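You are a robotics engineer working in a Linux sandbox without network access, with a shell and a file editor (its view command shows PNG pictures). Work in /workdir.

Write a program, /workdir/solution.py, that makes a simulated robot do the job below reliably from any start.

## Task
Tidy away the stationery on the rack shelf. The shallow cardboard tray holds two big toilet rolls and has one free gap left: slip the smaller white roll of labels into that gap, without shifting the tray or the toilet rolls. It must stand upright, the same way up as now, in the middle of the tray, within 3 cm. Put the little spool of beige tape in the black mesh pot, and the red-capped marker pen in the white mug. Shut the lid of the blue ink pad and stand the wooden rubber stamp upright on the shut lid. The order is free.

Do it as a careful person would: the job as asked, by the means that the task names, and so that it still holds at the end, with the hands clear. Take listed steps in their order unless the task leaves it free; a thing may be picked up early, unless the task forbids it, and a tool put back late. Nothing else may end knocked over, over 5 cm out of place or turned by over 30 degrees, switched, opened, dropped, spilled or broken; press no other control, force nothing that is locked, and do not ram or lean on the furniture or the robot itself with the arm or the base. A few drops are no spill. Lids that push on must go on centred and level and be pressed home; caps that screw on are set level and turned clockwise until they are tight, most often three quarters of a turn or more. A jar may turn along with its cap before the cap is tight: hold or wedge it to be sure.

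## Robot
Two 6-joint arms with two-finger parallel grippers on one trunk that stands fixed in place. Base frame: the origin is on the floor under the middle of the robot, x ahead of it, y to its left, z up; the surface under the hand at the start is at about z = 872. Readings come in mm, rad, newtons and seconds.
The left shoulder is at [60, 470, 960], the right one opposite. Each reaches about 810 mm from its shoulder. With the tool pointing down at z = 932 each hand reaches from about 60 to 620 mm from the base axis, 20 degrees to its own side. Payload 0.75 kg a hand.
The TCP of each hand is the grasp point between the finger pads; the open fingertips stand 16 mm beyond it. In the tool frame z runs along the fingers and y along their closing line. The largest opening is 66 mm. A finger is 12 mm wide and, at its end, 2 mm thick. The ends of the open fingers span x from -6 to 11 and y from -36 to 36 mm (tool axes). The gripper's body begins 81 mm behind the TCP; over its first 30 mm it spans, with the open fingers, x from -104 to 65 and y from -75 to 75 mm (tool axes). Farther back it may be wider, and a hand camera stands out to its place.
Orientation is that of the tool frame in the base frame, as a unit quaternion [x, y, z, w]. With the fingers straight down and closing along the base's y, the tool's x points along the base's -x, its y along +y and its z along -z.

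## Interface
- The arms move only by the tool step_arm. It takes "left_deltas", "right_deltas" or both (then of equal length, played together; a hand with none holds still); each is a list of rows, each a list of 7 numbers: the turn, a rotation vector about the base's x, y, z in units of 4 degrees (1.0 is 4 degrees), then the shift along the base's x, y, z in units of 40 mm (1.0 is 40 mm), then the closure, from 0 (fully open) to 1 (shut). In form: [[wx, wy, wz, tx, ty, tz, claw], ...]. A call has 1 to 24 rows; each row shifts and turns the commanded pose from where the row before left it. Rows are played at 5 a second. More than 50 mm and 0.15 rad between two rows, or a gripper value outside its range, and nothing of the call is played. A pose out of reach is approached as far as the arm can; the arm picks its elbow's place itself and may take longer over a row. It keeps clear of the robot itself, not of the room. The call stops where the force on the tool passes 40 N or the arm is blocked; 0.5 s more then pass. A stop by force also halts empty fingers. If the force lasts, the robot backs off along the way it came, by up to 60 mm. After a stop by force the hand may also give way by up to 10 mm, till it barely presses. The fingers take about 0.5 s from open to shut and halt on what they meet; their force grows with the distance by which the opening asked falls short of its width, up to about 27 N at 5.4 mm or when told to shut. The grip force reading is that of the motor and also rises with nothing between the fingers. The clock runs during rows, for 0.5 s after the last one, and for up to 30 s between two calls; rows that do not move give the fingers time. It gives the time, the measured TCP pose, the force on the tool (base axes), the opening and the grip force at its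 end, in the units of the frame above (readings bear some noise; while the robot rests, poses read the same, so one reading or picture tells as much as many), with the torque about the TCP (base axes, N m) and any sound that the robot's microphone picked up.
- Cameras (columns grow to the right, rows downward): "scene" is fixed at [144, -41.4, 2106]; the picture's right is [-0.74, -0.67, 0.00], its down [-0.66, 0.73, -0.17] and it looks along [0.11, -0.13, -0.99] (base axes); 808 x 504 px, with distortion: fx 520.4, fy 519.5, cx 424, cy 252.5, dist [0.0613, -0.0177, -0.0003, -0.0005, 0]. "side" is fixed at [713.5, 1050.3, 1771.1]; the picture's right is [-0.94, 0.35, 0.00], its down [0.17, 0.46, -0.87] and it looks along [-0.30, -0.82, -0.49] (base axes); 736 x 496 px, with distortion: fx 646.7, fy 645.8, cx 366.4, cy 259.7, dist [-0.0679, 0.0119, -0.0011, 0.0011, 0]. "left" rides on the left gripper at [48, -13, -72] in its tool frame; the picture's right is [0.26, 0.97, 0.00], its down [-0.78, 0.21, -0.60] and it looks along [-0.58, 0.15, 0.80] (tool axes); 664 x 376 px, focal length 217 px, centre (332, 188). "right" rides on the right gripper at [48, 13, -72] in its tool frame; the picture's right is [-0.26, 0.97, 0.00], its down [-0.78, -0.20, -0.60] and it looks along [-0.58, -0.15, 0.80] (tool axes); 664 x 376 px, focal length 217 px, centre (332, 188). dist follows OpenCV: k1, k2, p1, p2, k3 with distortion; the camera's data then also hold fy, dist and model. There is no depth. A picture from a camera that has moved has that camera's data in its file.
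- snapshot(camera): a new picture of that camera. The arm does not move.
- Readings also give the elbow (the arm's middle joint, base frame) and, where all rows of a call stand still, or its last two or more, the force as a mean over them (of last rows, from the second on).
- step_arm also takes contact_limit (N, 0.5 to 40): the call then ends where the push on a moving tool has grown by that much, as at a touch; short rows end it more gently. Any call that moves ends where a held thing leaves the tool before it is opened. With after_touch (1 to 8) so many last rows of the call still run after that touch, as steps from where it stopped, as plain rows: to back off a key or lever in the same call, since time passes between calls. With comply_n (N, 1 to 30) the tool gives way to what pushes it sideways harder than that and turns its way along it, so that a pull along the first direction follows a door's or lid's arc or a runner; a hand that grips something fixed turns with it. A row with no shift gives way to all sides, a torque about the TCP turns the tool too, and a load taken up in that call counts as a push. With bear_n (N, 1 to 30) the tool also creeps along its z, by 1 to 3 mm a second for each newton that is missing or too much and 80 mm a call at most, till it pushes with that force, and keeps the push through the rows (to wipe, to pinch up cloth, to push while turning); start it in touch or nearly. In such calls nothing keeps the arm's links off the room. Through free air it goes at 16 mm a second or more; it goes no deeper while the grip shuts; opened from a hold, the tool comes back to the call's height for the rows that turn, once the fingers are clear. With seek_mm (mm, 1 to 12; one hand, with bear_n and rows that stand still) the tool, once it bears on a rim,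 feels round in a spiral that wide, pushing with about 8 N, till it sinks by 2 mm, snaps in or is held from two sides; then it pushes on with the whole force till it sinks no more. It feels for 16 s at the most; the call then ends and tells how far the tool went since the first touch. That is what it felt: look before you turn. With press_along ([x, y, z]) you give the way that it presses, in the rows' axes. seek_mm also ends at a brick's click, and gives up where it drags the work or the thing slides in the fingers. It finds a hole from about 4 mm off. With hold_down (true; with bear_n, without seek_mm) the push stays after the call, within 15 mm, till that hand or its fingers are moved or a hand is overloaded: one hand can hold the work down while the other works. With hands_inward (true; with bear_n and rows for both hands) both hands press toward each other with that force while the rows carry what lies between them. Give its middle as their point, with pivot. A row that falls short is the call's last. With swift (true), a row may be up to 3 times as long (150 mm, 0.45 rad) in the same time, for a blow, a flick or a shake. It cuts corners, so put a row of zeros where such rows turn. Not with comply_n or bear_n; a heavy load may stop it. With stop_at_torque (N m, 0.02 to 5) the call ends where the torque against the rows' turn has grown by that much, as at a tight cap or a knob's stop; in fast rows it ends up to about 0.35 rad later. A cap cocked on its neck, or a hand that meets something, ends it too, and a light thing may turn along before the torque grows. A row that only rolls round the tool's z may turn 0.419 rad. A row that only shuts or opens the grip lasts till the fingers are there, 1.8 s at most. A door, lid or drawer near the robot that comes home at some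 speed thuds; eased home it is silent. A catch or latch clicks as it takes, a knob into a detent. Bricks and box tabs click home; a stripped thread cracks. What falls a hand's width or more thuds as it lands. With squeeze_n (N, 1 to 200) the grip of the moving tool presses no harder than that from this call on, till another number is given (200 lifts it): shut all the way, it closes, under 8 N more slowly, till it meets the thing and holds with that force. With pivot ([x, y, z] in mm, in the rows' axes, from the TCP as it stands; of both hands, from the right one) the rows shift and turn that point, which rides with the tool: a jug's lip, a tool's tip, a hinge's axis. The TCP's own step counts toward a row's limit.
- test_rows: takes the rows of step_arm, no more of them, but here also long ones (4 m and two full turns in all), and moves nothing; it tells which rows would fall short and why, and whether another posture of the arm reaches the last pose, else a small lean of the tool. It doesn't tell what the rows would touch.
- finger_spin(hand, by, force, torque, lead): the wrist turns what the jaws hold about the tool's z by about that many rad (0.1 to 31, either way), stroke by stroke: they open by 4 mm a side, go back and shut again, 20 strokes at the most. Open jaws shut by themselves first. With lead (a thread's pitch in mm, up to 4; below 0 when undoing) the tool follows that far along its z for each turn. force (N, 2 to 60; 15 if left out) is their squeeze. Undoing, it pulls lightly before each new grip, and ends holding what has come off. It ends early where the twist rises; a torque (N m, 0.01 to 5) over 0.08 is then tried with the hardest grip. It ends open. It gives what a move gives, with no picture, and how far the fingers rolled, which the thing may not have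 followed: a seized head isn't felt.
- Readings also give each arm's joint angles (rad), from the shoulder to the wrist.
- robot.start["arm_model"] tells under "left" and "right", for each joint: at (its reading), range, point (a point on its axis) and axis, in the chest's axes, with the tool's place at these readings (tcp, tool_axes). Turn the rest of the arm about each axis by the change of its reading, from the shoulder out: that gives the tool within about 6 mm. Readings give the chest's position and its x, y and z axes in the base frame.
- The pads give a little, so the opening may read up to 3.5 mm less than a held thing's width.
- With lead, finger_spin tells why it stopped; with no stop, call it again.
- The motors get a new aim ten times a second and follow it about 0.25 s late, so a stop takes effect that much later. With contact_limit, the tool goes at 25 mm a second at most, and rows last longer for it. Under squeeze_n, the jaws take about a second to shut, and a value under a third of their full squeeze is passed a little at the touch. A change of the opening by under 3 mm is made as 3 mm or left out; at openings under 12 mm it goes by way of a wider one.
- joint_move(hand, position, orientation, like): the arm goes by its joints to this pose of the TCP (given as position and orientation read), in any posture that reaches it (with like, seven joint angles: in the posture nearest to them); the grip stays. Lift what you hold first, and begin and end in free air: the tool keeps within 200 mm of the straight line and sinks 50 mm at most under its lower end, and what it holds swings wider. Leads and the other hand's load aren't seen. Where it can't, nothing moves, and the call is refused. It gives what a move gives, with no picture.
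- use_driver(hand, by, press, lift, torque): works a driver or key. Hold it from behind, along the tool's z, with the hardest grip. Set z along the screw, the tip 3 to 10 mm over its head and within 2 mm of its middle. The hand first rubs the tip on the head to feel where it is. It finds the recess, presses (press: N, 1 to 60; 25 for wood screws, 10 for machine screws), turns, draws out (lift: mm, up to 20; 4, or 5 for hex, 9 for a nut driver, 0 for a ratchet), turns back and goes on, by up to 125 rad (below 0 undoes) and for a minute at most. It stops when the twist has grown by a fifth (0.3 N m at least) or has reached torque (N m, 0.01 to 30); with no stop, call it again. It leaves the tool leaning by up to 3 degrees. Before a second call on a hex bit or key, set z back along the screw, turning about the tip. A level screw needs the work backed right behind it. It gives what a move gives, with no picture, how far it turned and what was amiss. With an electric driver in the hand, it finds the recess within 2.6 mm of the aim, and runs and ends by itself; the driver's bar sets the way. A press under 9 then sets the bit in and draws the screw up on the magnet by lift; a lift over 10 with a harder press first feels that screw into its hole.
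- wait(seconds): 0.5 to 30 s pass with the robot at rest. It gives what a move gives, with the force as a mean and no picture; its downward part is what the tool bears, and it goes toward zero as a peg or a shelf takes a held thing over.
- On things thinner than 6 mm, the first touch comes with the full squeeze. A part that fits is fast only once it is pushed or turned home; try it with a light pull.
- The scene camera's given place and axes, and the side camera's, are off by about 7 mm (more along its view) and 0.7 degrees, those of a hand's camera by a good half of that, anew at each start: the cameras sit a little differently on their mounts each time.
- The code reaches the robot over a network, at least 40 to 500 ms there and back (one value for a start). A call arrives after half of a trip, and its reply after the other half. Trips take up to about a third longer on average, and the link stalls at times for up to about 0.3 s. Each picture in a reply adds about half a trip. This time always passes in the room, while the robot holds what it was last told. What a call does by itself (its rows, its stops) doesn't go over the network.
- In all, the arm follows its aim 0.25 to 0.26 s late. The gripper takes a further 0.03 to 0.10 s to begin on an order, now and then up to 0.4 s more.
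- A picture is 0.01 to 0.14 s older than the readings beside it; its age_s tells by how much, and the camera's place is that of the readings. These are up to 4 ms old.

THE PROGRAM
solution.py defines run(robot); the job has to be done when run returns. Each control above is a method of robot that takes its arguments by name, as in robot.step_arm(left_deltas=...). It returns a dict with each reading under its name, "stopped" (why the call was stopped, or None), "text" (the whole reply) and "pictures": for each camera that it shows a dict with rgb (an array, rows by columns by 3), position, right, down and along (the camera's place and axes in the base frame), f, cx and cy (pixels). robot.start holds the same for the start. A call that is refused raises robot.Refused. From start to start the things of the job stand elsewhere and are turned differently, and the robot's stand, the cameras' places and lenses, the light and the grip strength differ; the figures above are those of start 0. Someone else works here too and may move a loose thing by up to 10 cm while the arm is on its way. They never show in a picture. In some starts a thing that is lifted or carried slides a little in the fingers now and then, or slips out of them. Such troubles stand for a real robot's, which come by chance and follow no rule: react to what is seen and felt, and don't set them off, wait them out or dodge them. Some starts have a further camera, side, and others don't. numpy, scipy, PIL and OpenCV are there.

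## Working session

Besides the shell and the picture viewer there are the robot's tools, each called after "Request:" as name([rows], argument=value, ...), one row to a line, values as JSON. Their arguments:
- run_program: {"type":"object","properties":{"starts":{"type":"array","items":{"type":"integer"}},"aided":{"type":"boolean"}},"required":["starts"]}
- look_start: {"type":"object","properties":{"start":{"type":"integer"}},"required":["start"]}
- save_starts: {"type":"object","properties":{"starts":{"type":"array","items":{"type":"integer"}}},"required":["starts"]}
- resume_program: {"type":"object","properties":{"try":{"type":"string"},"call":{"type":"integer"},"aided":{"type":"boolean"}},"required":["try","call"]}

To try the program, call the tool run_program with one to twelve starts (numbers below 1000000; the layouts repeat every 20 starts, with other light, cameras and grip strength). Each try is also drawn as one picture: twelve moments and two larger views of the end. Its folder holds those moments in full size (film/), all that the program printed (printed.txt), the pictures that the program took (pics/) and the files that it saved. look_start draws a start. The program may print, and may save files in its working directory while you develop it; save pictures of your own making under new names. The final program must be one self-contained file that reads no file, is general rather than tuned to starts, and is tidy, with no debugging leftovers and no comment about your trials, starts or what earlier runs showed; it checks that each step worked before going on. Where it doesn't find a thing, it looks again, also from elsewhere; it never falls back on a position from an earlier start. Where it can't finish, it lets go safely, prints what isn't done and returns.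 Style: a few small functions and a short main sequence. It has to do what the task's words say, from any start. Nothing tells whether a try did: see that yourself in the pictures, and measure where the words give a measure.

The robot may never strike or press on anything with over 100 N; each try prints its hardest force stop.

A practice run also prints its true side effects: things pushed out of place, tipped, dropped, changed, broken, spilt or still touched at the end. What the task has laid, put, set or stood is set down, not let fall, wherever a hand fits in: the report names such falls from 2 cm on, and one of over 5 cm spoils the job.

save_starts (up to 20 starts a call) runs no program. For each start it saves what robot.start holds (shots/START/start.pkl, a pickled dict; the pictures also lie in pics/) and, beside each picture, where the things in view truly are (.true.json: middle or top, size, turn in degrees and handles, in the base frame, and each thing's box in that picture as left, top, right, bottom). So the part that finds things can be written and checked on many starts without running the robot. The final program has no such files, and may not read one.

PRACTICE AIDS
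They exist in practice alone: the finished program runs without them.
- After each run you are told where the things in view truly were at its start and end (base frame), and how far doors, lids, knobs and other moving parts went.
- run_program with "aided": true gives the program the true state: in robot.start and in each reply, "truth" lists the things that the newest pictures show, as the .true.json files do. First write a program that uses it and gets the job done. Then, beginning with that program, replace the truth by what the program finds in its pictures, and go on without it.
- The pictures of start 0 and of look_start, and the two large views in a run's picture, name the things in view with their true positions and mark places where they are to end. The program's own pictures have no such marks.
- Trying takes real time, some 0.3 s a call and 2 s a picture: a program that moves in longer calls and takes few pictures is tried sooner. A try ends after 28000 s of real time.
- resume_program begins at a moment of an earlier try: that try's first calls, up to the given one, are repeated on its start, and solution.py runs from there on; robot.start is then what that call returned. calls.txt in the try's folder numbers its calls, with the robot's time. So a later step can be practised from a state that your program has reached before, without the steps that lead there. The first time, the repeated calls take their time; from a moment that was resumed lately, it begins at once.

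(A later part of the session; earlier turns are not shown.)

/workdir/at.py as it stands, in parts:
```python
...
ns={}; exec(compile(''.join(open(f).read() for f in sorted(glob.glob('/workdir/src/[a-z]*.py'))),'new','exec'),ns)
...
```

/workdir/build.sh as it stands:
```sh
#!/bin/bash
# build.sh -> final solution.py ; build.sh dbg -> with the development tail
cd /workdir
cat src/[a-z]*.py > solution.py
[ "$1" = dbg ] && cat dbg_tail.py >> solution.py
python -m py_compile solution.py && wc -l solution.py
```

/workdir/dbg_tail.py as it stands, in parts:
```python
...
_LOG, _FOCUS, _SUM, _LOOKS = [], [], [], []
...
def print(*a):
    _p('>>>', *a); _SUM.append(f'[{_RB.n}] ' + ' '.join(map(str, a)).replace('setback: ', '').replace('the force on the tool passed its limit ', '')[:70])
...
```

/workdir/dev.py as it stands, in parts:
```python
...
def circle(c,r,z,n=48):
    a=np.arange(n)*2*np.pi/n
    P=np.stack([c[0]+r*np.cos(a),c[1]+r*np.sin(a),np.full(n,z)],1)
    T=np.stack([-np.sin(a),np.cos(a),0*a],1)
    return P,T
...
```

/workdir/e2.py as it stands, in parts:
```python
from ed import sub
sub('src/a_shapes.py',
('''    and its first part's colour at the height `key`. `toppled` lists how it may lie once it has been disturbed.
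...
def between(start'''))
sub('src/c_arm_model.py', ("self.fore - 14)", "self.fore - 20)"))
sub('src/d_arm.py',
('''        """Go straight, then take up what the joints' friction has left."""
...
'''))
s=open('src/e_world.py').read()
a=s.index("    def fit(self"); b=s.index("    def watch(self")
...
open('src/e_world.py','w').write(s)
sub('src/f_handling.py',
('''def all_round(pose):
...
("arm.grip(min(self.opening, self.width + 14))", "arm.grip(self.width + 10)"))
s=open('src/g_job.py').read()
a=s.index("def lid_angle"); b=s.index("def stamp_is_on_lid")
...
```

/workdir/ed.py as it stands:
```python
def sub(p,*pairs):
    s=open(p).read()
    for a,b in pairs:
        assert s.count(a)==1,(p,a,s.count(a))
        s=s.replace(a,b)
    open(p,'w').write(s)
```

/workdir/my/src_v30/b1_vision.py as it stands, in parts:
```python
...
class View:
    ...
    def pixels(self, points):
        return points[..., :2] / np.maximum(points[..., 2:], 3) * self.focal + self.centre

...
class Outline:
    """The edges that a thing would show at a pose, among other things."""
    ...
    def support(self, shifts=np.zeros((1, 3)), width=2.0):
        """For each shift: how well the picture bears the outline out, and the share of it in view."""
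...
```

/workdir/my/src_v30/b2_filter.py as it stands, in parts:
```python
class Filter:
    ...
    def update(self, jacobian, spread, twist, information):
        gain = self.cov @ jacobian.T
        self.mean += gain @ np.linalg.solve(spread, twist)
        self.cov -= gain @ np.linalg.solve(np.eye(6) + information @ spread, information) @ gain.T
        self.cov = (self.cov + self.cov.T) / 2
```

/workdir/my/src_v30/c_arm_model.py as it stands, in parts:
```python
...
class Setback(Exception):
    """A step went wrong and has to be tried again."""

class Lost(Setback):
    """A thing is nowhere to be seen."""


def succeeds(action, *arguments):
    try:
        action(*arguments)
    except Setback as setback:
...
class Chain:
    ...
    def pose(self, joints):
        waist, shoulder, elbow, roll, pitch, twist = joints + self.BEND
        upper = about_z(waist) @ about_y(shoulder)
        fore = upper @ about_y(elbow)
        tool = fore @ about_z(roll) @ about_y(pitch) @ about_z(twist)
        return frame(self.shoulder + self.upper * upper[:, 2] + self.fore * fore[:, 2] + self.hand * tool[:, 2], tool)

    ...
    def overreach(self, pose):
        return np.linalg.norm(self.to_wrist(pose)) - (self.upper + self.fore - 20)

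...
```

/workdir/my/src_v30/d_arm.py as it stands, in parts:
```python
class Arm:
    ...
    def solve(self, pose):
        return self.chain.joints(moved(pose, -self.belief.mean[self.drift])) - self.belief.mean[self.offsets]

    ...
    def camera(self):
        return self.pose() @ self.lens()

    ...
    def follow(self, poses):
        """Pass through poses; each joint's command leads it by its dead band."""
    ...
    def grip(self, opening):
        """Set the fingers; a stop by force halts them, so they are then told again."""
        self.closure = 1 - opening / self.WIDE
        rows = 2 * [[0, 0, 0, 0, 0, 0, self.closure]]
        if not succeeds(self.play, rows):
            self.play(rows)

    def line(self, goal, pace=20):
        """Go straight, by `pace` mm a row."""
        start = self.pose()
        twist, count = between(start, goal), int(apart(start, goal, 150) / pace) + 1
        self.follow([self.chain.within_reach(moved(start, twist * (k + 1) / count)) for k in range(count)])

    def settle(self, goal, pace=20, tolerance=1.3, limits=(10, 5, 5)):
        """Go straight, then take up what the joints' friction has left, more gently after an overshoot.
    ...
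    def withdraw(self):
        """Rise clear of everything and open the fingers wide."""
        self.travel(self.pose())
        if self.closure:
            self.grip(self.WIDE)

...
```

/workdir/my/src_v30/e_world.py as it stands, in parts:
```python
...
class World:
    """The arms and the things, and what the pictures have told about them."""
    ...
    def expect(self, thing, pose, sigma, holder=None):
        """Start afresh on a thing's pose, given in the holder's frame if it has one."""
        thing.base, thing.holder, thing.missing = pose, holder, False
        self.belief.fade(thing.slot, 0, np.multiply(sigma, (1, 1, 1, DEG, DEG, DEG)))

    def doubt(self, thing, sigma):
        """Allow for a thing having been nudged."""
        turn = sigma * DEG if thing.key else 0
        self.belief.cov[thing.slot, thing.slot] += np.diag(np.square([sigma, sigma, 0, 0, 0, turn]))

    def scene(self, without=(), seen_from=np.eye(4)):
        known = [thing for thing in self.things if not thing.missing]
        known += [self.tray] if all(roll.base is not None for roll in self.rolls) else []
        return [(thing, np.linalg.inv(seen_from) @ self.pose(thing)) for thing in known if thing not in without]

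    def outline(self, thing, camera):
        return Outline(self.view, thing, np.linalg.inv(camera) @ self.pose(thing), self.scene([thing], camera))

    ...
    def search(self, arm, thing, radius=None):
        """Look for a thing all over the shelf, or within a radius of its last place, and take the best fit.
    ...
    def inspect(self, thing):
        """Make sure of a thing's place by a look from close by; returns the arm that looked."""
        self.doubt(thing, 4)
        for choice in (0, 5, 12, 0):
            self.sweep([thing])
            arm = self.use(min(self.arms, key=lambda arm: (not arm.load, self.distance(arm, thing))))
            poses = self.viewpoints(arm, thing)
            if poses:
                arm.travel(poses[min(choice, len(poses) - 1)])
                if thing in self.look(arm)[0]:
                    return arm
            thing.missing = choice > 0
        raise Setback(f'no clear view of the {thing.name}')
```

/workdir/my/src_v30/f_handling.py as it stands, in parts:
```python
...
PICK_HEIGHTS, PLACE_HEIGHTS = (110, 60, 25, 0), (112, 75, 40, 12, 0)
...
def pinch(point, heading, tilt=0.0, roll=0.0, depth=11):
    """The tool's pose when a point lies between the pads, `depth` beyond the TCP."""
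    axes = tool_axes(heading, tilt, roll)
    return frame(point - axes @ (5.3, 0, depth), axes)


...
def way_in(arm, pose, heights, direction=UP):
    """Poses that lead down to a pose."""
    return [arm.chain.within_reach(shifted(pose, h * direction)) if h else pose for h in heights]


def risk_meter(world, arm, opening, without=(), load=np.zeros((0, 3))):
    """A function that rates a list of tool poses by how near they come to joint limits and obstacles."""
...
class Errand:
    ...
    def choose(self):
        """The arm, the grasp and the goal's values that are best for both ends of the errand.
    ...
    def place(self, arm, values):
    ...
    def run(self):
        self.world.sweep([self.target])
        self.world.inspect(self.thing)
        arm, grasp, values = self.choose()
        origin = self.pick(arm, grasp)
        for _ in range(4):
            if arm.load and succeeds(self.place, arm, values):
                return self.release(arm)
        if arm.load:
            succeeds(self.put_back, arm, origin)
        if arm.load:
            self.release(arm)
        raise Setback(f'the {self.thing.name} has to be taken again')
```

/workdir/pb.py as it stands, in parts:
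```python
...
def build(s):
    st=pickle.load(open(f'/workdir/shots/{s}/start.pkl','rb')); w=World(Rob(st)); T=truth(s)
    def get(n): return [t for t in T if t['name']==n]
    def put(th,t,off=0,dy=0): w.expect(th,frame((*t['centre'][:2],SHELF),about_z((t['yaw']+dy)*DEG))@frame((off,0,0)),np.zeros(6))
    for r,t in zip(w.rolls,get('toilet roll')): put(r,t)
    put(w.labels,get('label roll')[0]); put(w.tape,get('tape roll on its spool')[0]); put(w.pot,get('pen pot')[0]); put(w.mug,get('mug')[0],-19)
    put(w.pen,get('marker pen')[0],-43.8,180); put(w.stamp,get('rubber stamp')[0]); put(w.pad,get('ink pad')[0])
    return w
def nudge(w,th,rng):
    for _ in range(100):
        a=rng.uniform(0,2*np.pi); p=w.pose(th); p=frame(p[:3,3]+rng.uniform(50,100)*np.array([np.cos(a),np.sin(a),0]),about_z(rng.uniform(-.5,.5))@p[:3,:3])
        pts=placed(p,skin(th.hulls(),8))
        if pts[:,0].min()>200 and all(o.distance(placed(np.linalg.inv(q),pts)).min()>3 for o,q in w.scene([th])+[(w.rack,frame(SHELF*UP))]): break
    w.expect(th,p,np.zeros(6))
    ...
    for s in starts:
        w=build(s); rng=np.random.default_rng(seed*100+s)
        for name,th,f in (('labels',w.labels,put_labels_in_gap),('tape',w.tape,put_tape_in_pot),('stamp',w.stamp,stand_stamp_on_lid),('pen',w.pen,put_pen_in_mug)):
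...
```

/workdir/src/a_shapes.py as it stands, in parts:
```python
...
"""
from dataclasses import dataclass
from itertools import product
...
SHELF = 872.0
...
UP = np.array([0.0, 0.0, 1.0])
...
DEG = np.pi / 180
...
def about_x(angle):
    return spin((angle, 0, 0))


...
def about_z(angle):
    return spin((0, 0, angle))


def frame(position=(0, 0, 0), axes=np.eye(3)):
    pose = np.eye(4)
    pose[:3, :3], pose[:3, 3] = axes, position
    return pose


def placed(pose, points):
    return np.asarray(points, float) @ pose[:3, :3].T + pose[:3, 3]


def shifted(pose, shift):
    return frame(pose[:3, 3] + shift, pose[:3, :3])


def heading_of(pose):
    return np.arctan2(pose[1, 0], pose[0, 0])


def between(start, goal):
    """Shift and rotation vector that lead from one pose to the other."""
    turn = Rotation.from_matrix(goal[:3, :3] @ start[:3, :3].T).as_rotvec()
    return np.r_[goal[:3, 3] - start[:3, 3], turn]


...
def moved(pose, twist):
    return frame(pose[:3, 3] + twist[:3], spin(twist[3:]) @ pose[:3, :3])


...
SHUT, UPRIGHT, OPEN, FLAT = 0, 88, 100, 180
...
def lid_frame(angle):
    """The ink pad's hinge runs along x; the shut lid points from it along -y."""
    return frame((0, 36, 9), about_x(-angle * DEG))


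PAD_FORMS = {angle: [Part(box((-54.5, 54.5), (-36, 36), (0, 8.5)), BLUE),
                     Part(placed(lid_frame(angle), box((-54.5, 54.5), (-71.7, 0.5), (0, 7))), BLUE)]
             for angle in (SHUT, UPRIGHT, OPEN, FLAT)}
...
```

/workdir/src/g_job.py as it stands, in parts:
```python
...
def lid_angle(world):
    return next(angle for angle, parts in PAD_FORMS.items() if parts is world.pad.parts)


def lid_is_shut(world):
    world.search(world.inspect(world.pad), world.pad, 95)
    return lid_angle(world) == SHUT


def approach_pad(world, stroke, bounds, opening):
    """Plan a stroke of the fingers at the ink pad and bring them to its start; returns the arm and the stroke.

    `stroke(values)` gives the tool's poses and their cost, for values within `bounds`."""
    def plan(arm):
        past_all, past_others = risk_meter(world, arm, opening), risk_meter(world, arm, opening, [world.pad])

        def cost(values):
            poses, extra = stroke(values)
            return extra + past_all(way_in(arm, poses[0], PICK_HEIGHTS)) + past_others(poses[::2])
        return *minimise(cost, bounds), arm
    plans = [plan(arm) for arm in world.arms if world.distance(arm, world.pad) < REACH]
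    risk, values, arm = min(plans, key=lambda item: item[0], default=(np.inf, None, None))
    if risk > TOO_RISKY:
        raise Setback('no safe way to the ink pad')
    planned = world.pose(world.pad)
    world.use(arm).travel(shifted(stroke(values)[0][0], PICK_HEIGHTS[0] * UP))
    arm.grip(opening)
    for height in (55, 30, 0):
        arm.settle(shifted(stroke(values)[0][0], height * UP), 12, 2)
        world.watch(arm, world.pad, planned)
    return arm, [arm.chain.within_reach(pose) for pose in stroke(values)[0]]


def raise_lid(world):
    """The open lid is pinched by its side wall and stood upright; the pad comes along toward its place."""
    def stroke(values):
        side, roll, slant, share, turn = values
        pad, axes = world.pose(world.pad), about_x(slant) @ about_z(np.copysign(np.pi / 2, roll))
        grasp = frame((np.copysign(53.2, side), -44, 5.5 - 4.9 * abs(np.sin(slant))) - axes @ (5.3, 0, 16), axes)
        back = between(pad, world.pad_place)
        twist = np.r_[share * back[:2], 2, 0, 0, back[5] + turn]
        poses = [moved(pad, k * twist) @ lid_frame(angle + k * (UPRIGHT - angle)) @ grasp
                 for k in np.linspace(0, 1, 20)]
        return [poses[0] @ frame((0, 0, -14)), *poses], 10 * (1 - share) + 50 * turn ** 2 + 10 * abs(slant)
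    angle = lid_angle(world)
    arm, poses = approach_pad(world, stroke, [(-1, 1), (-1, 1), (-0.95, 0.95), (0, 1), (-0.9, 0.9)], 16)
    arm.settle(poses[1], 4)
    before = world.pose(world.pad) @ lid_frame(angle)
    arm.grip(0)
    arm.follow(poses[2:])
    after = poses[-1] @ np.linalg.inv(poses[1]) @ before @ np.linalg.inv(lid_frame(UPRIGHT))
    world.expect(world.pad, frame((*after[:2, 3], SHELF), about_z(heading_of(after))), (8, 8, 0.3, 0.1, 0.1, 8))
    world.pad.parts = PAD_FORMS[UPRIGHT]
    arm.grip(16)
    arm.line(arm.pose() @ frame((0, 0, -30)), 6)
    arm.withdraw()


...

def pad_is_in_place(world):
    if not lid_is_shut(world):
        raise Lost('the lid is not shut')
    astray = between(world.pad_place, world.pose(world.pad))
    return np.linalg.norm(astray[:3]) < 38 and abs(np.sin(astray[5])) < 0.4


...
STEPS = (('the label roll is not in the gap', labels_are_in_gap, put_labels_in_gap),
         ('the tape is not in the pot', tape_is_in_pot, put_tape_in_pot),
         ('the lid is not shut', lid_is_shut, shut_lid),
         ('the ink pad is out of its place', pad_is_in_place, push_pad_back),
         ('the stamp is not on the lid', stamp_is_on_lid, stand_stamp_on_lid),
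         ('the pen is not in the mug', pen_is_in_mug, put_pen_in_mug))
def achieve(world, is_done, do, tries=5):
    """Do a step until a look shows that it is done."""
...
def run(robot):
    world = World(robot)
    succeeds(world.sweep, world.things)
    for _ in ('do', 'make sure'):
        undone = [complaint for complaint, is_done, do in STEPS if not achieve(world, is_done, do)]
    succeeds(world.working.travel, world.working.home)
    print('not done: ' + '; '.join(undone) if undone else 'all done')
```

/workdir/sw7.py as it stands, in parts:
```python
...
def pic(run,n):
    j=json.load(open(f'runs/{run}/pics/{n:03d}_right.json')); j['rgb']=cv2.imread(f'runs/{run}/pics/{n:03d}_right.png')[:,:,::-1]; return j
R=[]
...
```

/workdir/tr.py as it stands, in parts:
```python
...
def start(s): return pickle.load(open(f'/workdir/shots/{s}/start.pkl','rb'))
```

```bash
cd /workdir && export OMP_NUM_THREADS=1 && ls runs/042_start240/pics | grep png | tr '\n' ' ' | sed 's/_right.png/r/g; s/_left.png/l/g' ; cat runs/042_start240/pics/198_right.json; cat > rp.py <<'E'
"""replay a clean run's pictures"""
import glob,json,pickle,cv2,numpy as np,sys
from at import ns
globals().update({k:v for k,v in ns.items() if k!='run'})
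def pic(run,n):
    f=glob.glob(f'runs/{run}/pics/{n:03d}_*.json'); f=[x for x in f if 'left' in x or 'right' in x][0]
    j=json.load(open(f)); j['rgb']=cv2.imread(f[:-4]+'png')[:,:,::-1].copy(); return f.split('_')[-1][:-5],j
class R:
    def snapshot(s,camera): return {'pictures':{camera:s.pic}}
def world(run):
    r=R(); r.start=pickle.load(open(f"shots/{int(run.split('start')[1])%20}/start.pkl",'rb'))
    return World(r)
def look(w,run,n,opening=66):
    side,p=pic(run,n); arm=getattr(w,side); arm.robot.pic=p; arm.opening=opening; return arm,w.look(arm)
def overlay(w,arm,shown=()):
    im=np.ascontiguousarray(arm.robot.pic['rgb'][:,:,::-1]); v=w.view
    for t,p in w.scene((),arm.camera()):
        o=Outline(v,t,p,w.scene([t],arm.camera()))
        for u in v.pixels(o.points) if len(o.points) else ():
            if abs(u).max()<3000: cv2.circle(im,tuple(np.round(u).astype(int)),0,(0,255,0) if t in shown else (0,0,255),-1)
    return im
E
```

```text
000l 000r 000_scene.png 000_side.png 002r 005r 008r 010r 014r 016r 020l 023l 026l 030r 033r 035r 038r 042r 045r 050r 054r 058r 061r 064r 066r 068r 077r 079r 081r 084r 088r 091r 096r 099r 103r 108r 110r 112r 114r 123r 127l 132l 135l 138l 147l 150l 151l 153l 155l 159l 162l 166l 169l 173l 176l 178l 181l 183l 192l 194l 198r 201r 204r 208r 211r 215r 222r 226r 229r 233r 241r 244r 247r 251r 258r 261r 264r 268r 276r 278r 280r 282r 286l 288l 289l 291l 294r 298r 301r 305r 312r 315r 319r 323r 326r 329r 333r 337r 345r 347r 349r 352r 355r 358r 362r 365r 368r 373r 375r 377r 380r 387r {"position": [289.6, -436.7, 1146.0], "right": [0.0897, 0.9882, -0.124], "down": [0.7948, 0.004, 0.6067], "along": [0.6001, -0.153, -0.7851], "f": 216.9, "cx": 332.0, "cy": 188.0, "age_s": 0.046}
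```

```bash
cd /workdir && export OMP_NUM_THREADS=1 && cat > my/d3.py <<'E'
import sys; sys.path.insert(0,'/workdir')
from rp import *
run='042_start240'; w=world(run)
for n in (2,5,8,10,14,16,20,23,26,30): look(w,run,n)
print([t.name for t in w.things if t.missing])
for t in (w.labels,w.tape,w.stamp): t.stowed=t.missing=True
for n in (79,81,84,123): look(w,run,n)
ims=[]
for n,o in ((198,66),(201,66),(204,66),(208,66),(211,32),(215,32),(222,66),(226,66),(229,32),(233,32),(241,66),(244,66),(247,32),(251,32)):
    w.doubt(w.pen,4 if n in (198,204,222,241) else 1)
    arm,(sh,ab)=look(w,run,n,o); P=w.pose(w.pen); s=w.outline(w.pen,arm.camera()).support()
    print(n,'shown' if w.pen in sh else 'absent' if w.pen in ab else '-',placed(P,(43.8,0,8.75)).round(1),'pitch %.1f'%np.degrees(np.arcsin(P[2,0])),np.round(s,2).ravel(),'tips',placed(arm.pose(),(5.3,0,16)).round(1),np.sqrt(np.diag(w.belief.cov)[w.pen.slot]).round(2))
    ims.append(overlay(w,arm,sh))
cv2.imwrite('my/a.jpg',np.vstack([np.hstack(ims[i:i+2]) for i in (1,3,5)]))
E
python my/d3.py
```

```text
[]
198 shown [ 358.5 -437.6  880.6] pitch -0.0 [0.74 1.  ] tips [ 330.6 -438.1 1059.1] [1.63 1.51 0.26 0.   0.   0.01]
201 absent [ 358.5 -437.6  880.6] pitch -0.0 [0.06 1.  ] tips [ 309.8 -439.2  932.5] [1.91 1.81 0.26 0.   0.   0.02]
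204 shown [ 295.3 -435.8  894.9] pitch -15.8 [0.63 0.74] tips [ 329.3 -436.4 1024.7] [2.6  2.19 4.24 0.17 0.05 0.05]
208 shown [ 294.4 -435.3  894.2] pitch -13.5 [0.64 1.  ] tips [ 244.5 -436.2  960.7] [1.82 1.94 2.79 0.13 0.02 0.03]
211 shown [ 294.9 -435.5  892.8] pitch -12.4 [0.6 1. ] tips [ 245.9 -435.3  925.9] [1.89 1.97 2.14 0.12 0.02 0.03]
215 shown [ 295.3 -435.6  891.7] pitch -11.6 [0.53 1.  ] tips [ 245.7 -435.4  897.8] [1.98 2.   1.88 0.12 0.01 0.03]
222 shown [ 292.9 -435.4  892.3] pitch -11.4 [0.74 1.  ] tips [ 265.5 -432.  1047.9] [1.76 1.99 1.79 0.11 0.01 0.03]
226 shown [ 293.6 -435.   892.2] pitch -11.1 [0.57 1.  ] tips [ 248.3 -435.7  961.7] [1.75 1.83 1.52 0.11 0.01 0.02]
229 shown [ 293.8 -434.9  891.7] pitch -10.7 [0.45 1.  ] tips [ 247.  -433.3  923.2] [1.91 1.83 1.42 0.1  0.01 0.02]
233 - [ 293.8 -434.9  891.7] pitch -10.7 [0.31 0.99] tips [ 247.6 -434.1  897.4] [2.16 2.08 1.42 0.1  0.01 0.03]
241 shown [ 293.3 -435.   892. ] pitch -10.7 [0.74 1.  ] tips [ 264.5 -432.5 1043.6] [1.67 1.89 1.38 0.1  0.01 0.02]
244 shown [ 293.3 -435.   892.2] pitch -10.7 [0.62 1.  ] tips [ 245.1 -434.5  955.2] [1.6  1.74 1.28 0.1  0.01 0.02]
247 shown [ 293.7 -435.2  891.9] pitch -10.5 [0.58 1.  ] tips [ 245.3 -434.   923. ] [1.72 1.8  1.2  0.09 0.01 0.02]
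251 shown [ 294.2 -435.5  891.6] pitch -10.3 [0.49 1.  ] tips [ 245.3 -434.   895.9] [1.85 1.86 1.16 0.09 0.01 0.02]
```

```bash
cd /workdir && export OMP_NUM_THREADS=1 && cat > my/d4.py <<'E'
import sys; sys.path.insert(0,'/workdir')
from rp import *
import copy
run='042_start240'; w=world(run)
for n in (2,5,8,10,14,16,20,23,26,30): look(w,run,n)
for t in (w.labels,w.tape,w.stamp): t.stowed=t.missing=True
for n in (79,81,84,123,198): look(w,run,n)
_f=World.fit
def fit(s,arm,t,start,least,iv):
    r=_f(s,arm,t,start,least,iv)
    if t is s.pen and r: P=s.pose(t); print('    ',np.round(r,2),placed(P,(43.8,0,8.75)).round(1),'pitch %.1f'%np.degrees(np.arcsin(P[2,0])))
    return r
World.fit=fit
for n,o in ((201,66),(204,66),(208,66),(222,66),(226,66),(241,66),(244,66),(294,66),(312,66)):
    w.pen.missing=True; print(n)
    arm,(sh,ab)=look(w,run,n,o)
E
python my/d4.py
```

```text
201
     [0.73 0.76] [ 291.7 -436.   895.6] pitch -10.2
     [0.73 0.76] [ 293.1 -435.8  895.1] pitch -10.8
     [0.73 0.76] [ 291.6 -436.   895.9] pitch -10.0
204
208
     [0.99 1.  ] [ 293.5 -435.7  880.7] pitch -0.0
     [0.99 1.  ] [ 293.5 -435.7  880.7] pitch -0.0
     [0.99 1.  ] [ 293.5 -435.7  880.7] pitch -0.0
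     [0.78 1.  ] [ 292.8 -435.4  889.3] pitch 11.3
     [0.88 1.  ] [ 291.3 -434.7  895.7] pitch -11.7
     [0.78 1.  ] [ 298.3 -434.8  893.2] pitch -15.4
     [0.88 1.  ] [ 291.4 -434.7  895.1] pitch -11.3
222
     [1. 1.] [ 292.9 -435.6  880.8] pitch 0.0
     [1.01 1.  ] [ 293.1 -435.6  880.8] pitch 0.0
     [1. 1.] [ 293.  -435.6  880.8] pitch 0.0
     [1. 1.] [ 292.5 -435.2  882.6] pitch -1.2
     [0.64 1.  ] [ 327.1 -435.3  892.7] pitch 6.8
     [0.82 1.  ] [ 292.6 -435.5  889.5] pitch 6.8
     [0.92 1.  ] [ 291.8 -435.3  896.8] pitch -12.4
     [0.85 1.  ] [ 296.  -435.3  894.2] pitch -15.7
     [0.92 1.  ] [ 291.8 -435.3  896.7] pitch -12.3
226
     [0.9  0.95] [ 294.1 -435.8  880.7] pitch -0.0
     [0.9  0.96] [ 294.3 -435.8  880.7] pitch -0.0
     [0.9  0.95] [ 294.  -435.7  880.8] pitch 0.0
     [0.71 0.94] [ 291.7 -435.6  887. ] pitch 9.0
     [0.73 0.95] [ 294.2 -435.5  885.9] pitch 9.0
     [0.8  0.91] [ 277.4 -435.2  897.2] pitch -5.6
     [0.76 0.92] [ 277.8 -434.7  895.9] pitch -7.3
     [0.69 1.  ] [ 296.  -434.9  892.8] pitch -11.6
241
     [1. 1.] [ 293.6 -435.5  880.8] pitch 0.0
     [1. 1.] [ 293.6 -435.5  880.8] pitch 0.0
     [1. 1.] [ 293.7 -435.5  880.8] pitch 0.0
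     [0.82 1.  ] [ 293.1 -435.5  888.8] pitch 7.4
     [0.82 1.  ] [ 293.1 -435.5  889. ] pitch 7.6
     [0.64 1.  ] [ 328.  -435.1  892.5] pitch 7.9
     [0.91 1.  ] [ 292.2 -435.1  896.7] pitch -12.2
     [0.91 1.  ] [ 292.2 -435.1  896.8] pitch -12.3
     [0.85 1.  ] [ 296.2 -435.2  894.6] pitch -15.4
244
     [0.92 1.  ] [ 293.4 -435.4  880.8] pitch 0.0
     [0.93 1.  ] [ 293.5 -435.4  880.8] pitch 0.0
     [0.92 1.  ] [ 293.4 -435.4  880.8] pitch 0.0
     [0.77 1.  ] [ 292.4 -435.4  886.6] pitch 9.3
     [0.72 1.  ] [ 295.5 -435.3  885.1] pitch 10.9
     [0.79 1.  ] [ 290.6 -435.1  895.2] pitch -10.9
     [0.69 1.  ] [ 300.1 -435.1  892.6] pitch -14.8
     [0.74 1.  ] [ 293.6 -435.1  894.4] pitch -12.2
294
     [1.03 1.  ] [ 295.1 -424.3  880.8] pitch -0.0
     [1.03 1.  ] [ 295.1 -424.3  880.8] pitch -0.0
     [1.03 1.  ] [ 295.1 -424.3  880.8] pitch -0.0
     [1.03 1.  ] [ 294.7 -424.3  882.3] pitch -0.7
     [1.02 1.  ] [ 294.7 -424.4  882.4] pitch -0.7
     [1.03 1.  ] [ 294.7 -424.3  882.3] pitch -0.7
     [0.94 1.  ] [ 293.8 -425.   895.5] pitch -11.4
     [0.94 1.  ] [ 293.8 -425.   895.5] pitch -11.4
     [0.94 1.  ] [ 293.8 -425.   895.3] pitch -11.3
312
     [1. 1.] [ 295.4 -424.5  880.8] pitch 0.0
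     [1. 1.] [ 295.4 -424.5  880.8] pitch -0.0
     [1. 1.] [ 295.4 -424.5  880.8] pitch -0.0
     [0.99 1.  ] [ 294.9 -424.5  881.7] pitch 0.2
     [0.63 1.  ] [ 329.2 -426.2  892.5] pitch 6.5
     [0.79 1.  ] [ 295.  -424.6  889. ] pitch 8.0
     [0.9 1. ] [ 294.1 -424.8  895.4] pitch -11.5
     [0.82 1.  ] [ 299.7 -425.   892.7] pitch -16.3
     [0.91 1.  ] [ 294.1 -424.8  894.6] pitch -11.0
```

```bash
cd /workdir && export OMP_NUM_THREADS=1 && cat ed.py && python - <<'E'
from ed import sub
sub('src/e_world.py',("""        raise Setback(f'no clear view of the {thing.name}')
""","""        raise Setback(f'no clear view of the {thing.name}')

    def reconsider(self, thing):
        \"\"\"Look from close by, and weigh afresh all the ways in which a thing may have come to rest.\"\"\"
        self.search(self.inspect(thing), thing, 95)
"""))
sub('src/f_handling.py',("""        self.world.inspect(self.thing)
        arm, grasp, values = self.choose()
""","""        self.world.inspect(self.thing)
        if self.thing.tried or self.world.pose(self.thing)[2, 2] < 0.999:
            self.world.reconsider(self.thing)
        arm, grasp, values = self.choose()
"""))
sub('src/g_job.py',("""    world.search(world.inspect(world.pad), world.pad, 95)
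""","""    world.reconsider(world.pad)
"""),('''def raise_lid(world):
    """The open lid is pinched by its side wall and stood upright; the pad comes along toward its place."""
    def stroke(values):
        side, roll, slant, share, turn = values
        pad, axes = world.pose(world.pad), about_x(slant) @ about_z(np.copysign(np.pi / 2, roll))
        grasp = frame((np.copysign(53.2, side), -44, 5.5 - 4.9 * abs(np.sin(slant))) - axes @ (5.3, 0, 16), axes)
        back = between(pad, world.pad_place)
''','''def lid_grasp(angle, side, roll, slant):
    """The tool's pose in the lid's frame: a flat lid is pinched by a side wall, a standing one by its top edge."""
    if angle == FLAT:
        axes = about_x(slant) @ about_z(np.copysign(np.pi / 2, roll))
        tips = np.copysign(53.2, side), -44, 5.5 - 4.9 * abs(np.sin(slant))
    else:
        axes, tips = about_z(side * slant) @ about_x(-np.pi / 2) @ about_z(np.pi * (roll > 0)), (0, -60, 3.5)
    return frame(tips - axes @ (5.3, 0, 16), axes)


def raise_lid(world):
    """The open lid is stood upright; the pad comes along toward its place, turned only as the wrist needs it."""
    def stroke(values):
        *hold, share, turn = values
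        pad, grasp = world.pose(world.pad), lid_grasp(angle, *hold)
        back = between(pad, world.pad_place)
'''),('''10 * (1 - share) + 50 * turn ** 2 + 10 * abs(slant)
    angle = lid_angle(world)
    arm, poses = approach_pad(world, stroke, [(-1, 1), (-1, 1), (-0.95, 0.95), (0, 1), (-0.9, 0.9)], 16)
''','''10 * (1 - share) + 28 * abs(turn) + 10 * abs(hold[2])
    angle = lid_angle(world)
    opening = 16 if angle == FLAT else 30
    arm, poses = approach_pad(world, stroke, [(-1, 1), (-1, 1), (-0.95, 0), (0, 1), (-1.9, 1.9)], opening)
'''),('''    arm.grip(16)
''','''    arm.grip(opening)
'''))
E
cat > pb4.py <<'E'
"""raise a flat lid, then carry: feasibility"""
from pb import *
class Stop(Exception): pass
_m=minimise; BEST=[]
def mn(c,b,*a):
    r=_m(c,b,*a); BEST.append(r); return r
ns['minimise']=mn
def stop(*a): raise Stop
World.use=stop
def plan(w):
    BEST.clear()
    try: raise_lid(w)
    except Stop: return min(BEST,key=lambda r:r[0])
    except Setback: return None
seed=int(sys.argv[2])
for s in eval(sys.argv[1]):
    w=build(s); rng=np.random.default_rng(seed*100+s)
    w.expect(w.labels,w.pose(w.tray)@frame((0,15,4)),np.zeros(6)); w.tape.missing=True
    w.pad_place=w.pose(w.pad); w.pad.parts=PAD_FORMS[FLAT]
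    if seed>=0: nudge(w,w.pad,rng)
    r=plan(w); line=f'{s} {w.pose(w.pad)[:2,3].round()} {np.degrees(heading_of(w.pose(w.pad))):.0f} '
    if r is None: print(line,'FAIL',[round(b[0]) for b in BEST],flush=True); continue
    line+=f'{r[0]:.0f} {r[1][2:]}'
    back=between(w.pose(w.pad),w.pad_place); w.expect(w.pad,moved(w.pose(w.pad),np.r_[r[1][3]*back[:2],0,0,0,back[5]+r[1][4]]),np.zeros(6)); w.pad.parts=PAD_FORMS[UPRIGHT]
    if abs(r[1][4])>26*DEG:
        r=plan(w); line+=' | carry '+('FAIL' if r is None else f'{r[0]:.0f} {r[1][2:]}')
    print(line,flush=True)
E
sed -i 's/rng=np.random.default_rng(seed\*100+s)/rng=np.random.default_rng(abs(seed)*100+s)/' pb4.py; python pb4.py "range(20)" -1
```

```text
def sub(p,*pairs):
    s=open(p).read()
    for a,b in pairs:
        assert s.count(a)==1,(p,a,s.count(a))
        s=s.replace(a,b)
    open(p,'w').write(s)
0 [383. 101.] 87 22 [-0.54  1.    0.23]
1 [367. 123.] 154 8 [-0.18  1.    0.  ]
2 [388. 122.] 150 8 [-0.18  1.    0.  ]
3 [376. 124.] -105 34 [-0.08  1.    0.  ]
4 [428.  74.] 51 58 [-0.59  1.   -1.37] | carry 4 [-0.11  1.    0.  ]
5 [364.  71.] -158 49 [-0.25  0.99  1.38] | carry 4 [-0.  1.  0.]
6 [367.  23.] 11 39 [-0.51  0.99 -0.87] | carry 4 [-0.13  1.   -0.  ]
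7 [460.  52.] -37  FAIL [4848, 560]
8 [309. 147.] -131 16 [-0.16  1.    0.03]
9 [355.  42.] -151 78 [-0.61  0.97  1.71] | carry 11 [-0.  1. -0.]
10 [423. 167.] 152 8 [-0.19  1.   -0.  ]
11 [510. 137.] 112 48 [-0.52  0.99  1.16] | carry 6 [-0.35  1.   -0.  ]
12 [478. 111.] -175  FAIL [1896, 665]
13 [439.  89.] 130 14 [-0.57  1.   -0.  ]
14 [357.  98.] 125 8 [-0.2  1.   0. ]
15 [359.  72.] -155 45 [-0.17  0.97  1.22] | carry 3 [-0.  1. -0.]
16 [430.  90.] -101  FAIL [3165, 1397]
17 [384.  30.] -90  FAIL [1744, 123]
18 [395. 146.] 112 12 [-0.47  1.    0.  ]
19 [414. 135.] -172 15 [-0.14  1.   -0.  ]
```

```bash
cd /workdir && export OMP_NUM_THREADS=1 && cat > my/d2.py <<'E'
import sys; sys.path.insert(0,'/workdir')
from pb import *
class Stop(Exception): pass
def ap(world,stroke,bounds,opening):
  for arm in world.arms[1:]:
    past_all, past_others = risk_meter(world, arm, opening), risk_meter(world, arm, opening, [world.pad])
    R=[]
    for v in product((-1,1),(-1,1),np.arange(-1.1,.1,.15),(1,),np.arange(-2.7,2.71,.3)):
        P,e=stroke(v); a=past_all(way_in(arm,P[0],PICK_HEIGHTS)); b=past_others(P[::4]+P[-1:]); R.append((a+b,e,a,b,v,P))
    R.sort(key=lambda r:r[0])
    for r in R[:3]: print(np.round(r[:4]),np.round(r[4],2))
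    for p in R[0][5][::5]: print('   ',np.degrees(arm.solve(p)).round(), round(arm.chain.overreach(p)))
  raise Stop
ns['approach_pad']=ap
for s in (7,12,16,17):
    w=build(s); print('start',s)
    w.expect(w.labels,w.pose(w.tray)@frame((0,15,4)),np.zeros(6)); w.tape.missing=True
    w.pad_place=w.pose(w.pad); w.pad.parts=PAD_FORMS[FLAT]
    try: raise_lid(w)
    except Stop: pass
E
python my/d2.py
```

```text
start 7
[576.   9. 272. 304.] [-1.    1.   -0.05  1.   -0.3 ]
[576.  17. 272. 304.] [-1.    1.   -0.05  1.   -0.6 ]
[577.  26. 272. 304.] [-1.    1.   -0.05  1.   -0.9 ]
    [-37.  36.  66.  -3.  78. -89.] -48
    [-44.  38.  64.  17.  80. -97.] -44
    [ -53.   40.   64.   40.   84. -106.] -43
    [ -61.   45.   66.   63.   90. -114.] -49
    [ -65.   53.   70.   84.   98. -123.] -57
start 12
[980.   9. 479. 501.] [ 1.    1.   -0.05  1.   -0.3 ]
[981.   1. 479. 502.] [ 1.    1.   -0.05  1.   -0.  ]
[982.   9. 479. 502.] [ 1.    1.   -0.05  1.    0.3 ]
    [-51.  65.  11.   2. 106.  34.] 24
    [-46.  39.  62. -12.  67.  46.] -38
    [-38.  28.  85. -44.  50.  80.] -102
    [-30.  29.  97. -80.  59. 118.] -141
    [-24.  39.  98. -98.  82. 138.] -145
start 16
[1525.    9.  751.  774.] [-1.    1.   -0.05  1.    0.3 ]
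[1526.    1.  751.  774.] [-1.    1.   -0.05  1.   -0.  ]
[1535.   26.  751.  783.] [-1.    1.   -0.05  1.    0.9 ]
    [-36.  63.  15.  -1. 105. -25.] 20
    [-40.  36.  66.  10.  63. -35.] -49
    [-46.  24.  92.  44.  41. -72.] -125
    [ -55.   24.  106.   90.   49. -122.] -177
    [ -61.   34.  110.  108.   76. -145.] -191
start 17
[144.  17.  61.  83.] [-1.    1.   -0.05  1.    0.6 ]
[144.   9.  61.  83.] [-1.    1.   -0.05  1.    0.3 ]
[145.   1.  61.  84.] [-1.    1.   -0.05  1.   -0.  ]
    [-43.  51.  38.  -2.  93. -43.] 4
    [-48.  35.  69.  15.  67. -60.] -54
    [-59.  29.  83.  45.  63. -95.] -96
    [ -68.   36.   84.   66.   81. -119.] -98
    [ -73.   50.   74.   79.  104. -126.] -68
```

```bash
cd /workdir && export OMP_NUM_THREADS=1 && python - <<'E'
from ed import sub
s=open('src/g_job.py').read()
a,b=s.index('def lid_grasp'),s.index('def pad_is_in_place')
s=s[:a]+'''def lid_grasp(angle, side, roll, slant):
    """The tool's pose in the lid's frame: a flat lid is pinched by a side wall, a standing one by its top edge."""
    if angle == FLAT:
        axes = about_x(slant) @ about_z(np.copysign(np.pi / 2, roll))
        tips = np.copysign(53.2, side), -44, 5.5 - 4.9 * abs(np.sin(slant))
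    else:
        axes, tips = about_z(slant) @ about_x(-np.pi / 2) @ about_z(np.pi * (roll > 0)), (0, -60, 3.5)
    return frame(tips - axes @ (5.3, 0, 16), axes)


def lead_lid(world, last_angle, goal):
    """The open lid is pinched and set at an angle. The pad slides toward a goal, as far as the wrist allows."""
    def stroke(values):
        side, roll, slant, share, turn = values
        pad, grasp = world.pose(world.pad), lid_grasp(angle, side, roll, slant)
        way = between(pad, goal)
        twist = np.r_[share * way[:2], 2, 0, 0, way[5] + turn]
        poses = [moved(pad, k * twist) @ lid_frame(angle + k * (last_angle - angle)) @ grasp
                 for k in np.linspace(0, 1, 21)]
        return [poses[0] @ frame((0, 0, -14)), *poses], 10 * (1 - share) + 28 * abs(turn) + 10 * abs(slant)
    angle = lid_angle(world)
    opening = 16 if angle == FLAT else 30
    arm, poses = approach_pad(world, stroke, [(-1, 1), (-1, 1), (-0.95, 0.95), (0, 1), (-1.9, 1.9)], opening)
    arm.settle(poses[1], 4)
    before = world.pose(world.pad) @ lid_frame(angle)
    arm.grip(0)
    arm.follow(poses[2:])
    after = poses[-1] @ np.linalg.inv(poses[1]) @ before @ np.linalg.inv(lid_frame(last_angle))
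    world.expect(world.pad, frame((*after[:2, 3], SHELF), about_z(heading_of(after))), (8, 8, 0.3, 0.1, 0.1, 8))
    world.pad.parts = PAD_FORMS[last_angle]
    arm.grip(opening)
    arm.line(arm.pose() @ frame((0, 0, -30)), 6)
    arm.withdraw()


def fold_lid(world):
    """The shut fingertips come down behind the standing lid and lead it round its hinge."""
    def stroke(values):
        tips = [placed(world.pose(world.pad) @ lid_frame(angle), (0, -54, 8)) for angle in np.linspace(122, 0, 21)]
        return [pinch(tip + 5 * np.sin(values[1]) * UP, *values, depth=16) for tip in tips], 20 * values[1]
    arm, poses = approach_pad(world, stroke, [(-np.pi, np.pi), (0, 0.7), (-np.pi, np.pi)], 0)
    arm.follow(poses)
    arm.line(poses[-1])
    world.pad.parts = PAD_FORMS[SHUT]
    arm.withdraw()


def shut_lid(world):
    """A lid that has fallen flat is raised first, and a pad that has been turned is led back first.

    Where there is no way to do either, the pad is drawn toward the left arm, or the lid is shut where it is."""
    pad, angle = world.pose(world.pad), lid_angle(world)
    if angle == FLAT or abs(between(world.pad_place, pad)[5]) > 26 * DEG:
        with suppress(NoWay):
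            return lead_lid(world, UPRIGHT, world.pad_place)
    if angle == FLAT:
        return lead_lid(world, FLAT, shifted(pad, (world.left.home[:3, 3] - pad[:3, 3]) * (0.25, 0.25, 0)))
    return fold_lid(world)


'''+s[b:]
s=s.replace("raise Setback('no safe way to the ink pad')","raise NoWay('no safe way to the ink pad')").replace('tries=5','tries=6')
s=s.replace("past_others(poses[::2])","past_others(poses[::-2])")
open('src/g_job.py','w').write(s)
sub('src/a_shapes.py',("from dataclasses import","from contextlib import suppress\nfrom dataclasses import"))
f=[p for p in ('src/c_arm_model.py','src/d_arm.py') if 'class Lost' in open(p).read()][0]
sub(f,('''    """A thing is nowhere to be seen."""
''','''    """A thing is nowhere to be seen."""


class NoWay(Setback):
    """No safe move has been found, and nothing has moved."""
'''))
E
cat > pb4.py <<'E'
"""chain of plans from a flat lid to a shut one"""
from pb import *
_m=minimise; BEST=[]; LINE=[]
def mn(c,b,*a):
    r=_m(c,b,*a); BEST.append(r); return r
ns['minimise']=mn
class Stop(Exception): pass
def stop(*a): raise Stop
World.use=stop
_l=ns['lead_lid']
def lead(w,last,goal):
    BEST.clear(); a=lid_angle(w)
    try: _l(w,last,goal)
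    except NoWay: LINE.append(f'{a}>{last} none{[round(b[0]) for b in BEST]}'); raise
    except Stop: pass
    r=min(BEST,key=lambda r:r[0]); way=between(w.pose(w.pad),goal); LINE.append(f'{a}>{last} {r[0]:.0f} {r[1][2:].round(1)}')
    w.expect(w.pad,moved(w.pose(w.pad),np.r_[r[1][3]*way[:2],0,0,0,way[5]+r[1][4]]),np.zeros(6)); w.pad.parts=PAD_FORMS[last]
def fold(w): LINE.append(f'fold {between(w.pad_place,w.pose(w.pad))[[0,1,5]]*(1,1,57)//1}'); w.pad.parts=PAD_FORMS[SHUT]
ns['lead_lid']=lead; ns['fold_lid']=fold
seed=int(sys.argv[2])
for s in eval(sys.argv[1]):
    w=build(s); rng=np.random.default_rng(abs(seed)*100+s); LINE.clear()
    w.expect(w.labels,w.pose(w.tray)@frame((0,15,4)),np.zeros(6)); w.tape.missing=True
    w.pad_place=w.pose(w.pad); w.pad.parts=PAD_FORMS[FLAT]
    if seed>=0: nudge(w,w.pad,rng)
    head=f'{s} {w.pose(w.pad)[:2,3].round()} {np.degrees(heading_of(w.pose(w.pad))):.0f}'
    for _ in range(6):
        try: shut_lid(w)
        except Setback: LINE.append('FAIL'); break
        if lid_angle(w)==SHUT: break
    print(head,' | '.join(LINE),flush=True)
E
python pb4.py "[4,5,6,7,9,11,12,15,16,17]" -1
```

```text
4 [428.  74.] 51 180>88 53 [-0.5  1.  -1.4] | 88>88 4 [-0.1  1.  -0. ] | fold [ 0.  0. -1.]
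5 [364.  71.] -158 180>88 17 [ 0.3  1.  -0.1] | fold [ 0.  0. -4.]
6 [367.  23.] 11 180>88 37 [-0.5  1.  -0.8] | 88>88 4 [-0.1  1.  -0. ] | fold [ 0.  0. -1.]
7 [460.  52.] -37 180>88 12 [ 0.   1.  -0.1] | fold [ 0.  0. -4.]
9 [355.  42.] -151 180>88 33 [ 0.5  1.  -0.5] | 88>88 5 [ 0.2  1.  -0. ] | fold [ 0.  0. -1.]
11 [510. 137.] 112 180>88 48 [-0.4  1.   1.2] | 88>88 7 [ 0.4  1.  -0. ] | fold [ 0.  0. -1.]
12 [478. 111.] -175 180>88 11 [ 0.2  1.  -0. ] | fold [ 0.  0. -1.]
15 [359.  72.] -155 180>88 19 [ 0.2  1.  -0.1] | fold [ 0.  0. -5.]
16 [430.  90.] -101 180>88 15 [0.4 1.  0. ] | fold [0. 0. 0.]
17 [384.  30.] -90 180>88 9 [ 0.1  1.  -0. ] | fold [ 0.  0. -1.]
```

```bash
cd /workdir && export OMP_NUM_THREADS=1 && python - <<'E'
from ed import sub
sub('src/g_job.py',("past_others(poses[::-2])","past_others(poses[::2])"),("""                 for k in np.linspace(0, 1, 21)]""","""                 for k in np.linspace(0, 1, 20)]"""))
E
python pb4.py "[4,5,6,7,9,11,12,15,16,17]" -1
```

```text
4 [428.  74.] 51 180>88 58 [-0.6  1.  -1.4] | 88>88 4 [-0.1  1.   0. ] | fold [0. 0. 0.]
5 [364.  71.] -158 180>88 49 [-0.3  1.   1.4] | 88>88 4 [-0.  1.  0.] | fold [0. 0. 0.]
6 [367.  23.] 11 180>88 39 [-0.3  1.  -1. ] | 88>88 4 [-0.2  1.   0. ] | fold [0. 0. 0.]
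7 [460.  52.] -37 180>88 none[4817, 560] | 180>180 4 [0.1 1.  0. ] | 180>88 11 [-0.2  0.8 -0. ] | fold [-10.  23.  -1.]
9 [355.  42.] -151 180>88 61 [-0.7  1.   0.5] | 88>88 6 [0.4 1.  0. ] | fold [0. 0. 0.]
11 [510. 137.] 112 180>88 47 [-0.5  1.   1.1] | 88>88 6 [0.3 1.  0. ] | fold [0. 0. 0.]
12 [478. 111.] -175 180>88 none[1884, 669] | 180>180 6 [0.2 1.  0. ] | 180>88 9 [-0.2  1.   0. ] | fold [-1.  0.  0.]
15 [359.  72.] -155 180>88 59 [-0.6  1.   1.1] | 88>88 4 [-0.  1. -0.] | fold [ 0.  0. -1.]
16 [430.  90.] -101 180>88 none[3168, 1398] | 180>180 9 [0.4 1.  0. ] | 180>88 37 [-0.1  0.8 -0.1] | fold [-8. 21. -7.]
17 [384.  30.] -90 180>88 none[1746, 124] | 180>180 5 [0.1 1.  0. ] | 180>88 24 [-0.1  0.6 -0. ] | fold [-11.  48.  -1.]
```

```bash
cd /workdir && export OMP_NUM_THREADS=1 && cat > my/mode_flat.py <<'E'
def mode(rb):
    w = World(rb)
    succeeds(w.sweep, w.things); lid_is_shut(w); _FOCUS[:] = [w.pad]
    def stroke(values):
        tips = [placed(w.pose(w.pad) @ lid_frame(a), (0, -58, -2)) for a in np.linspace(78, 135, 11)]
        return [pinch(tip + 5 * np.sin(values[1]) * UP, *values, depth=16) for tip in tips], 20 * values[1]
    arm, poses = approach_pad(w, stroke, [(-np.pi, np.pi), (0, 0.7), (-np.pi, np.pi)], 0)
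    arm.follow(poses); arm.withdraw()
    def done(w):
        r = lid_is_shut(w); T = {t['name']: t for t in rb.truth}
        print(lid_angle(w), round(T['ink pad lid']['now']), *np.round(T['ink pad']['centre'][:2]).astype(int), round(T['ink pad']['yaw'])); return r
    achieve(w, done, shut_lid)
    print(achieve(w, *STEPS[3][1:]))
E
cp my/mode_flat.py my/mode.py; ./build.sh dbg; (python pb4.py "range(20)" 1 > /tmp/pb4_1.txt 2>&1 &)
```

```text
1490 solution.py
```

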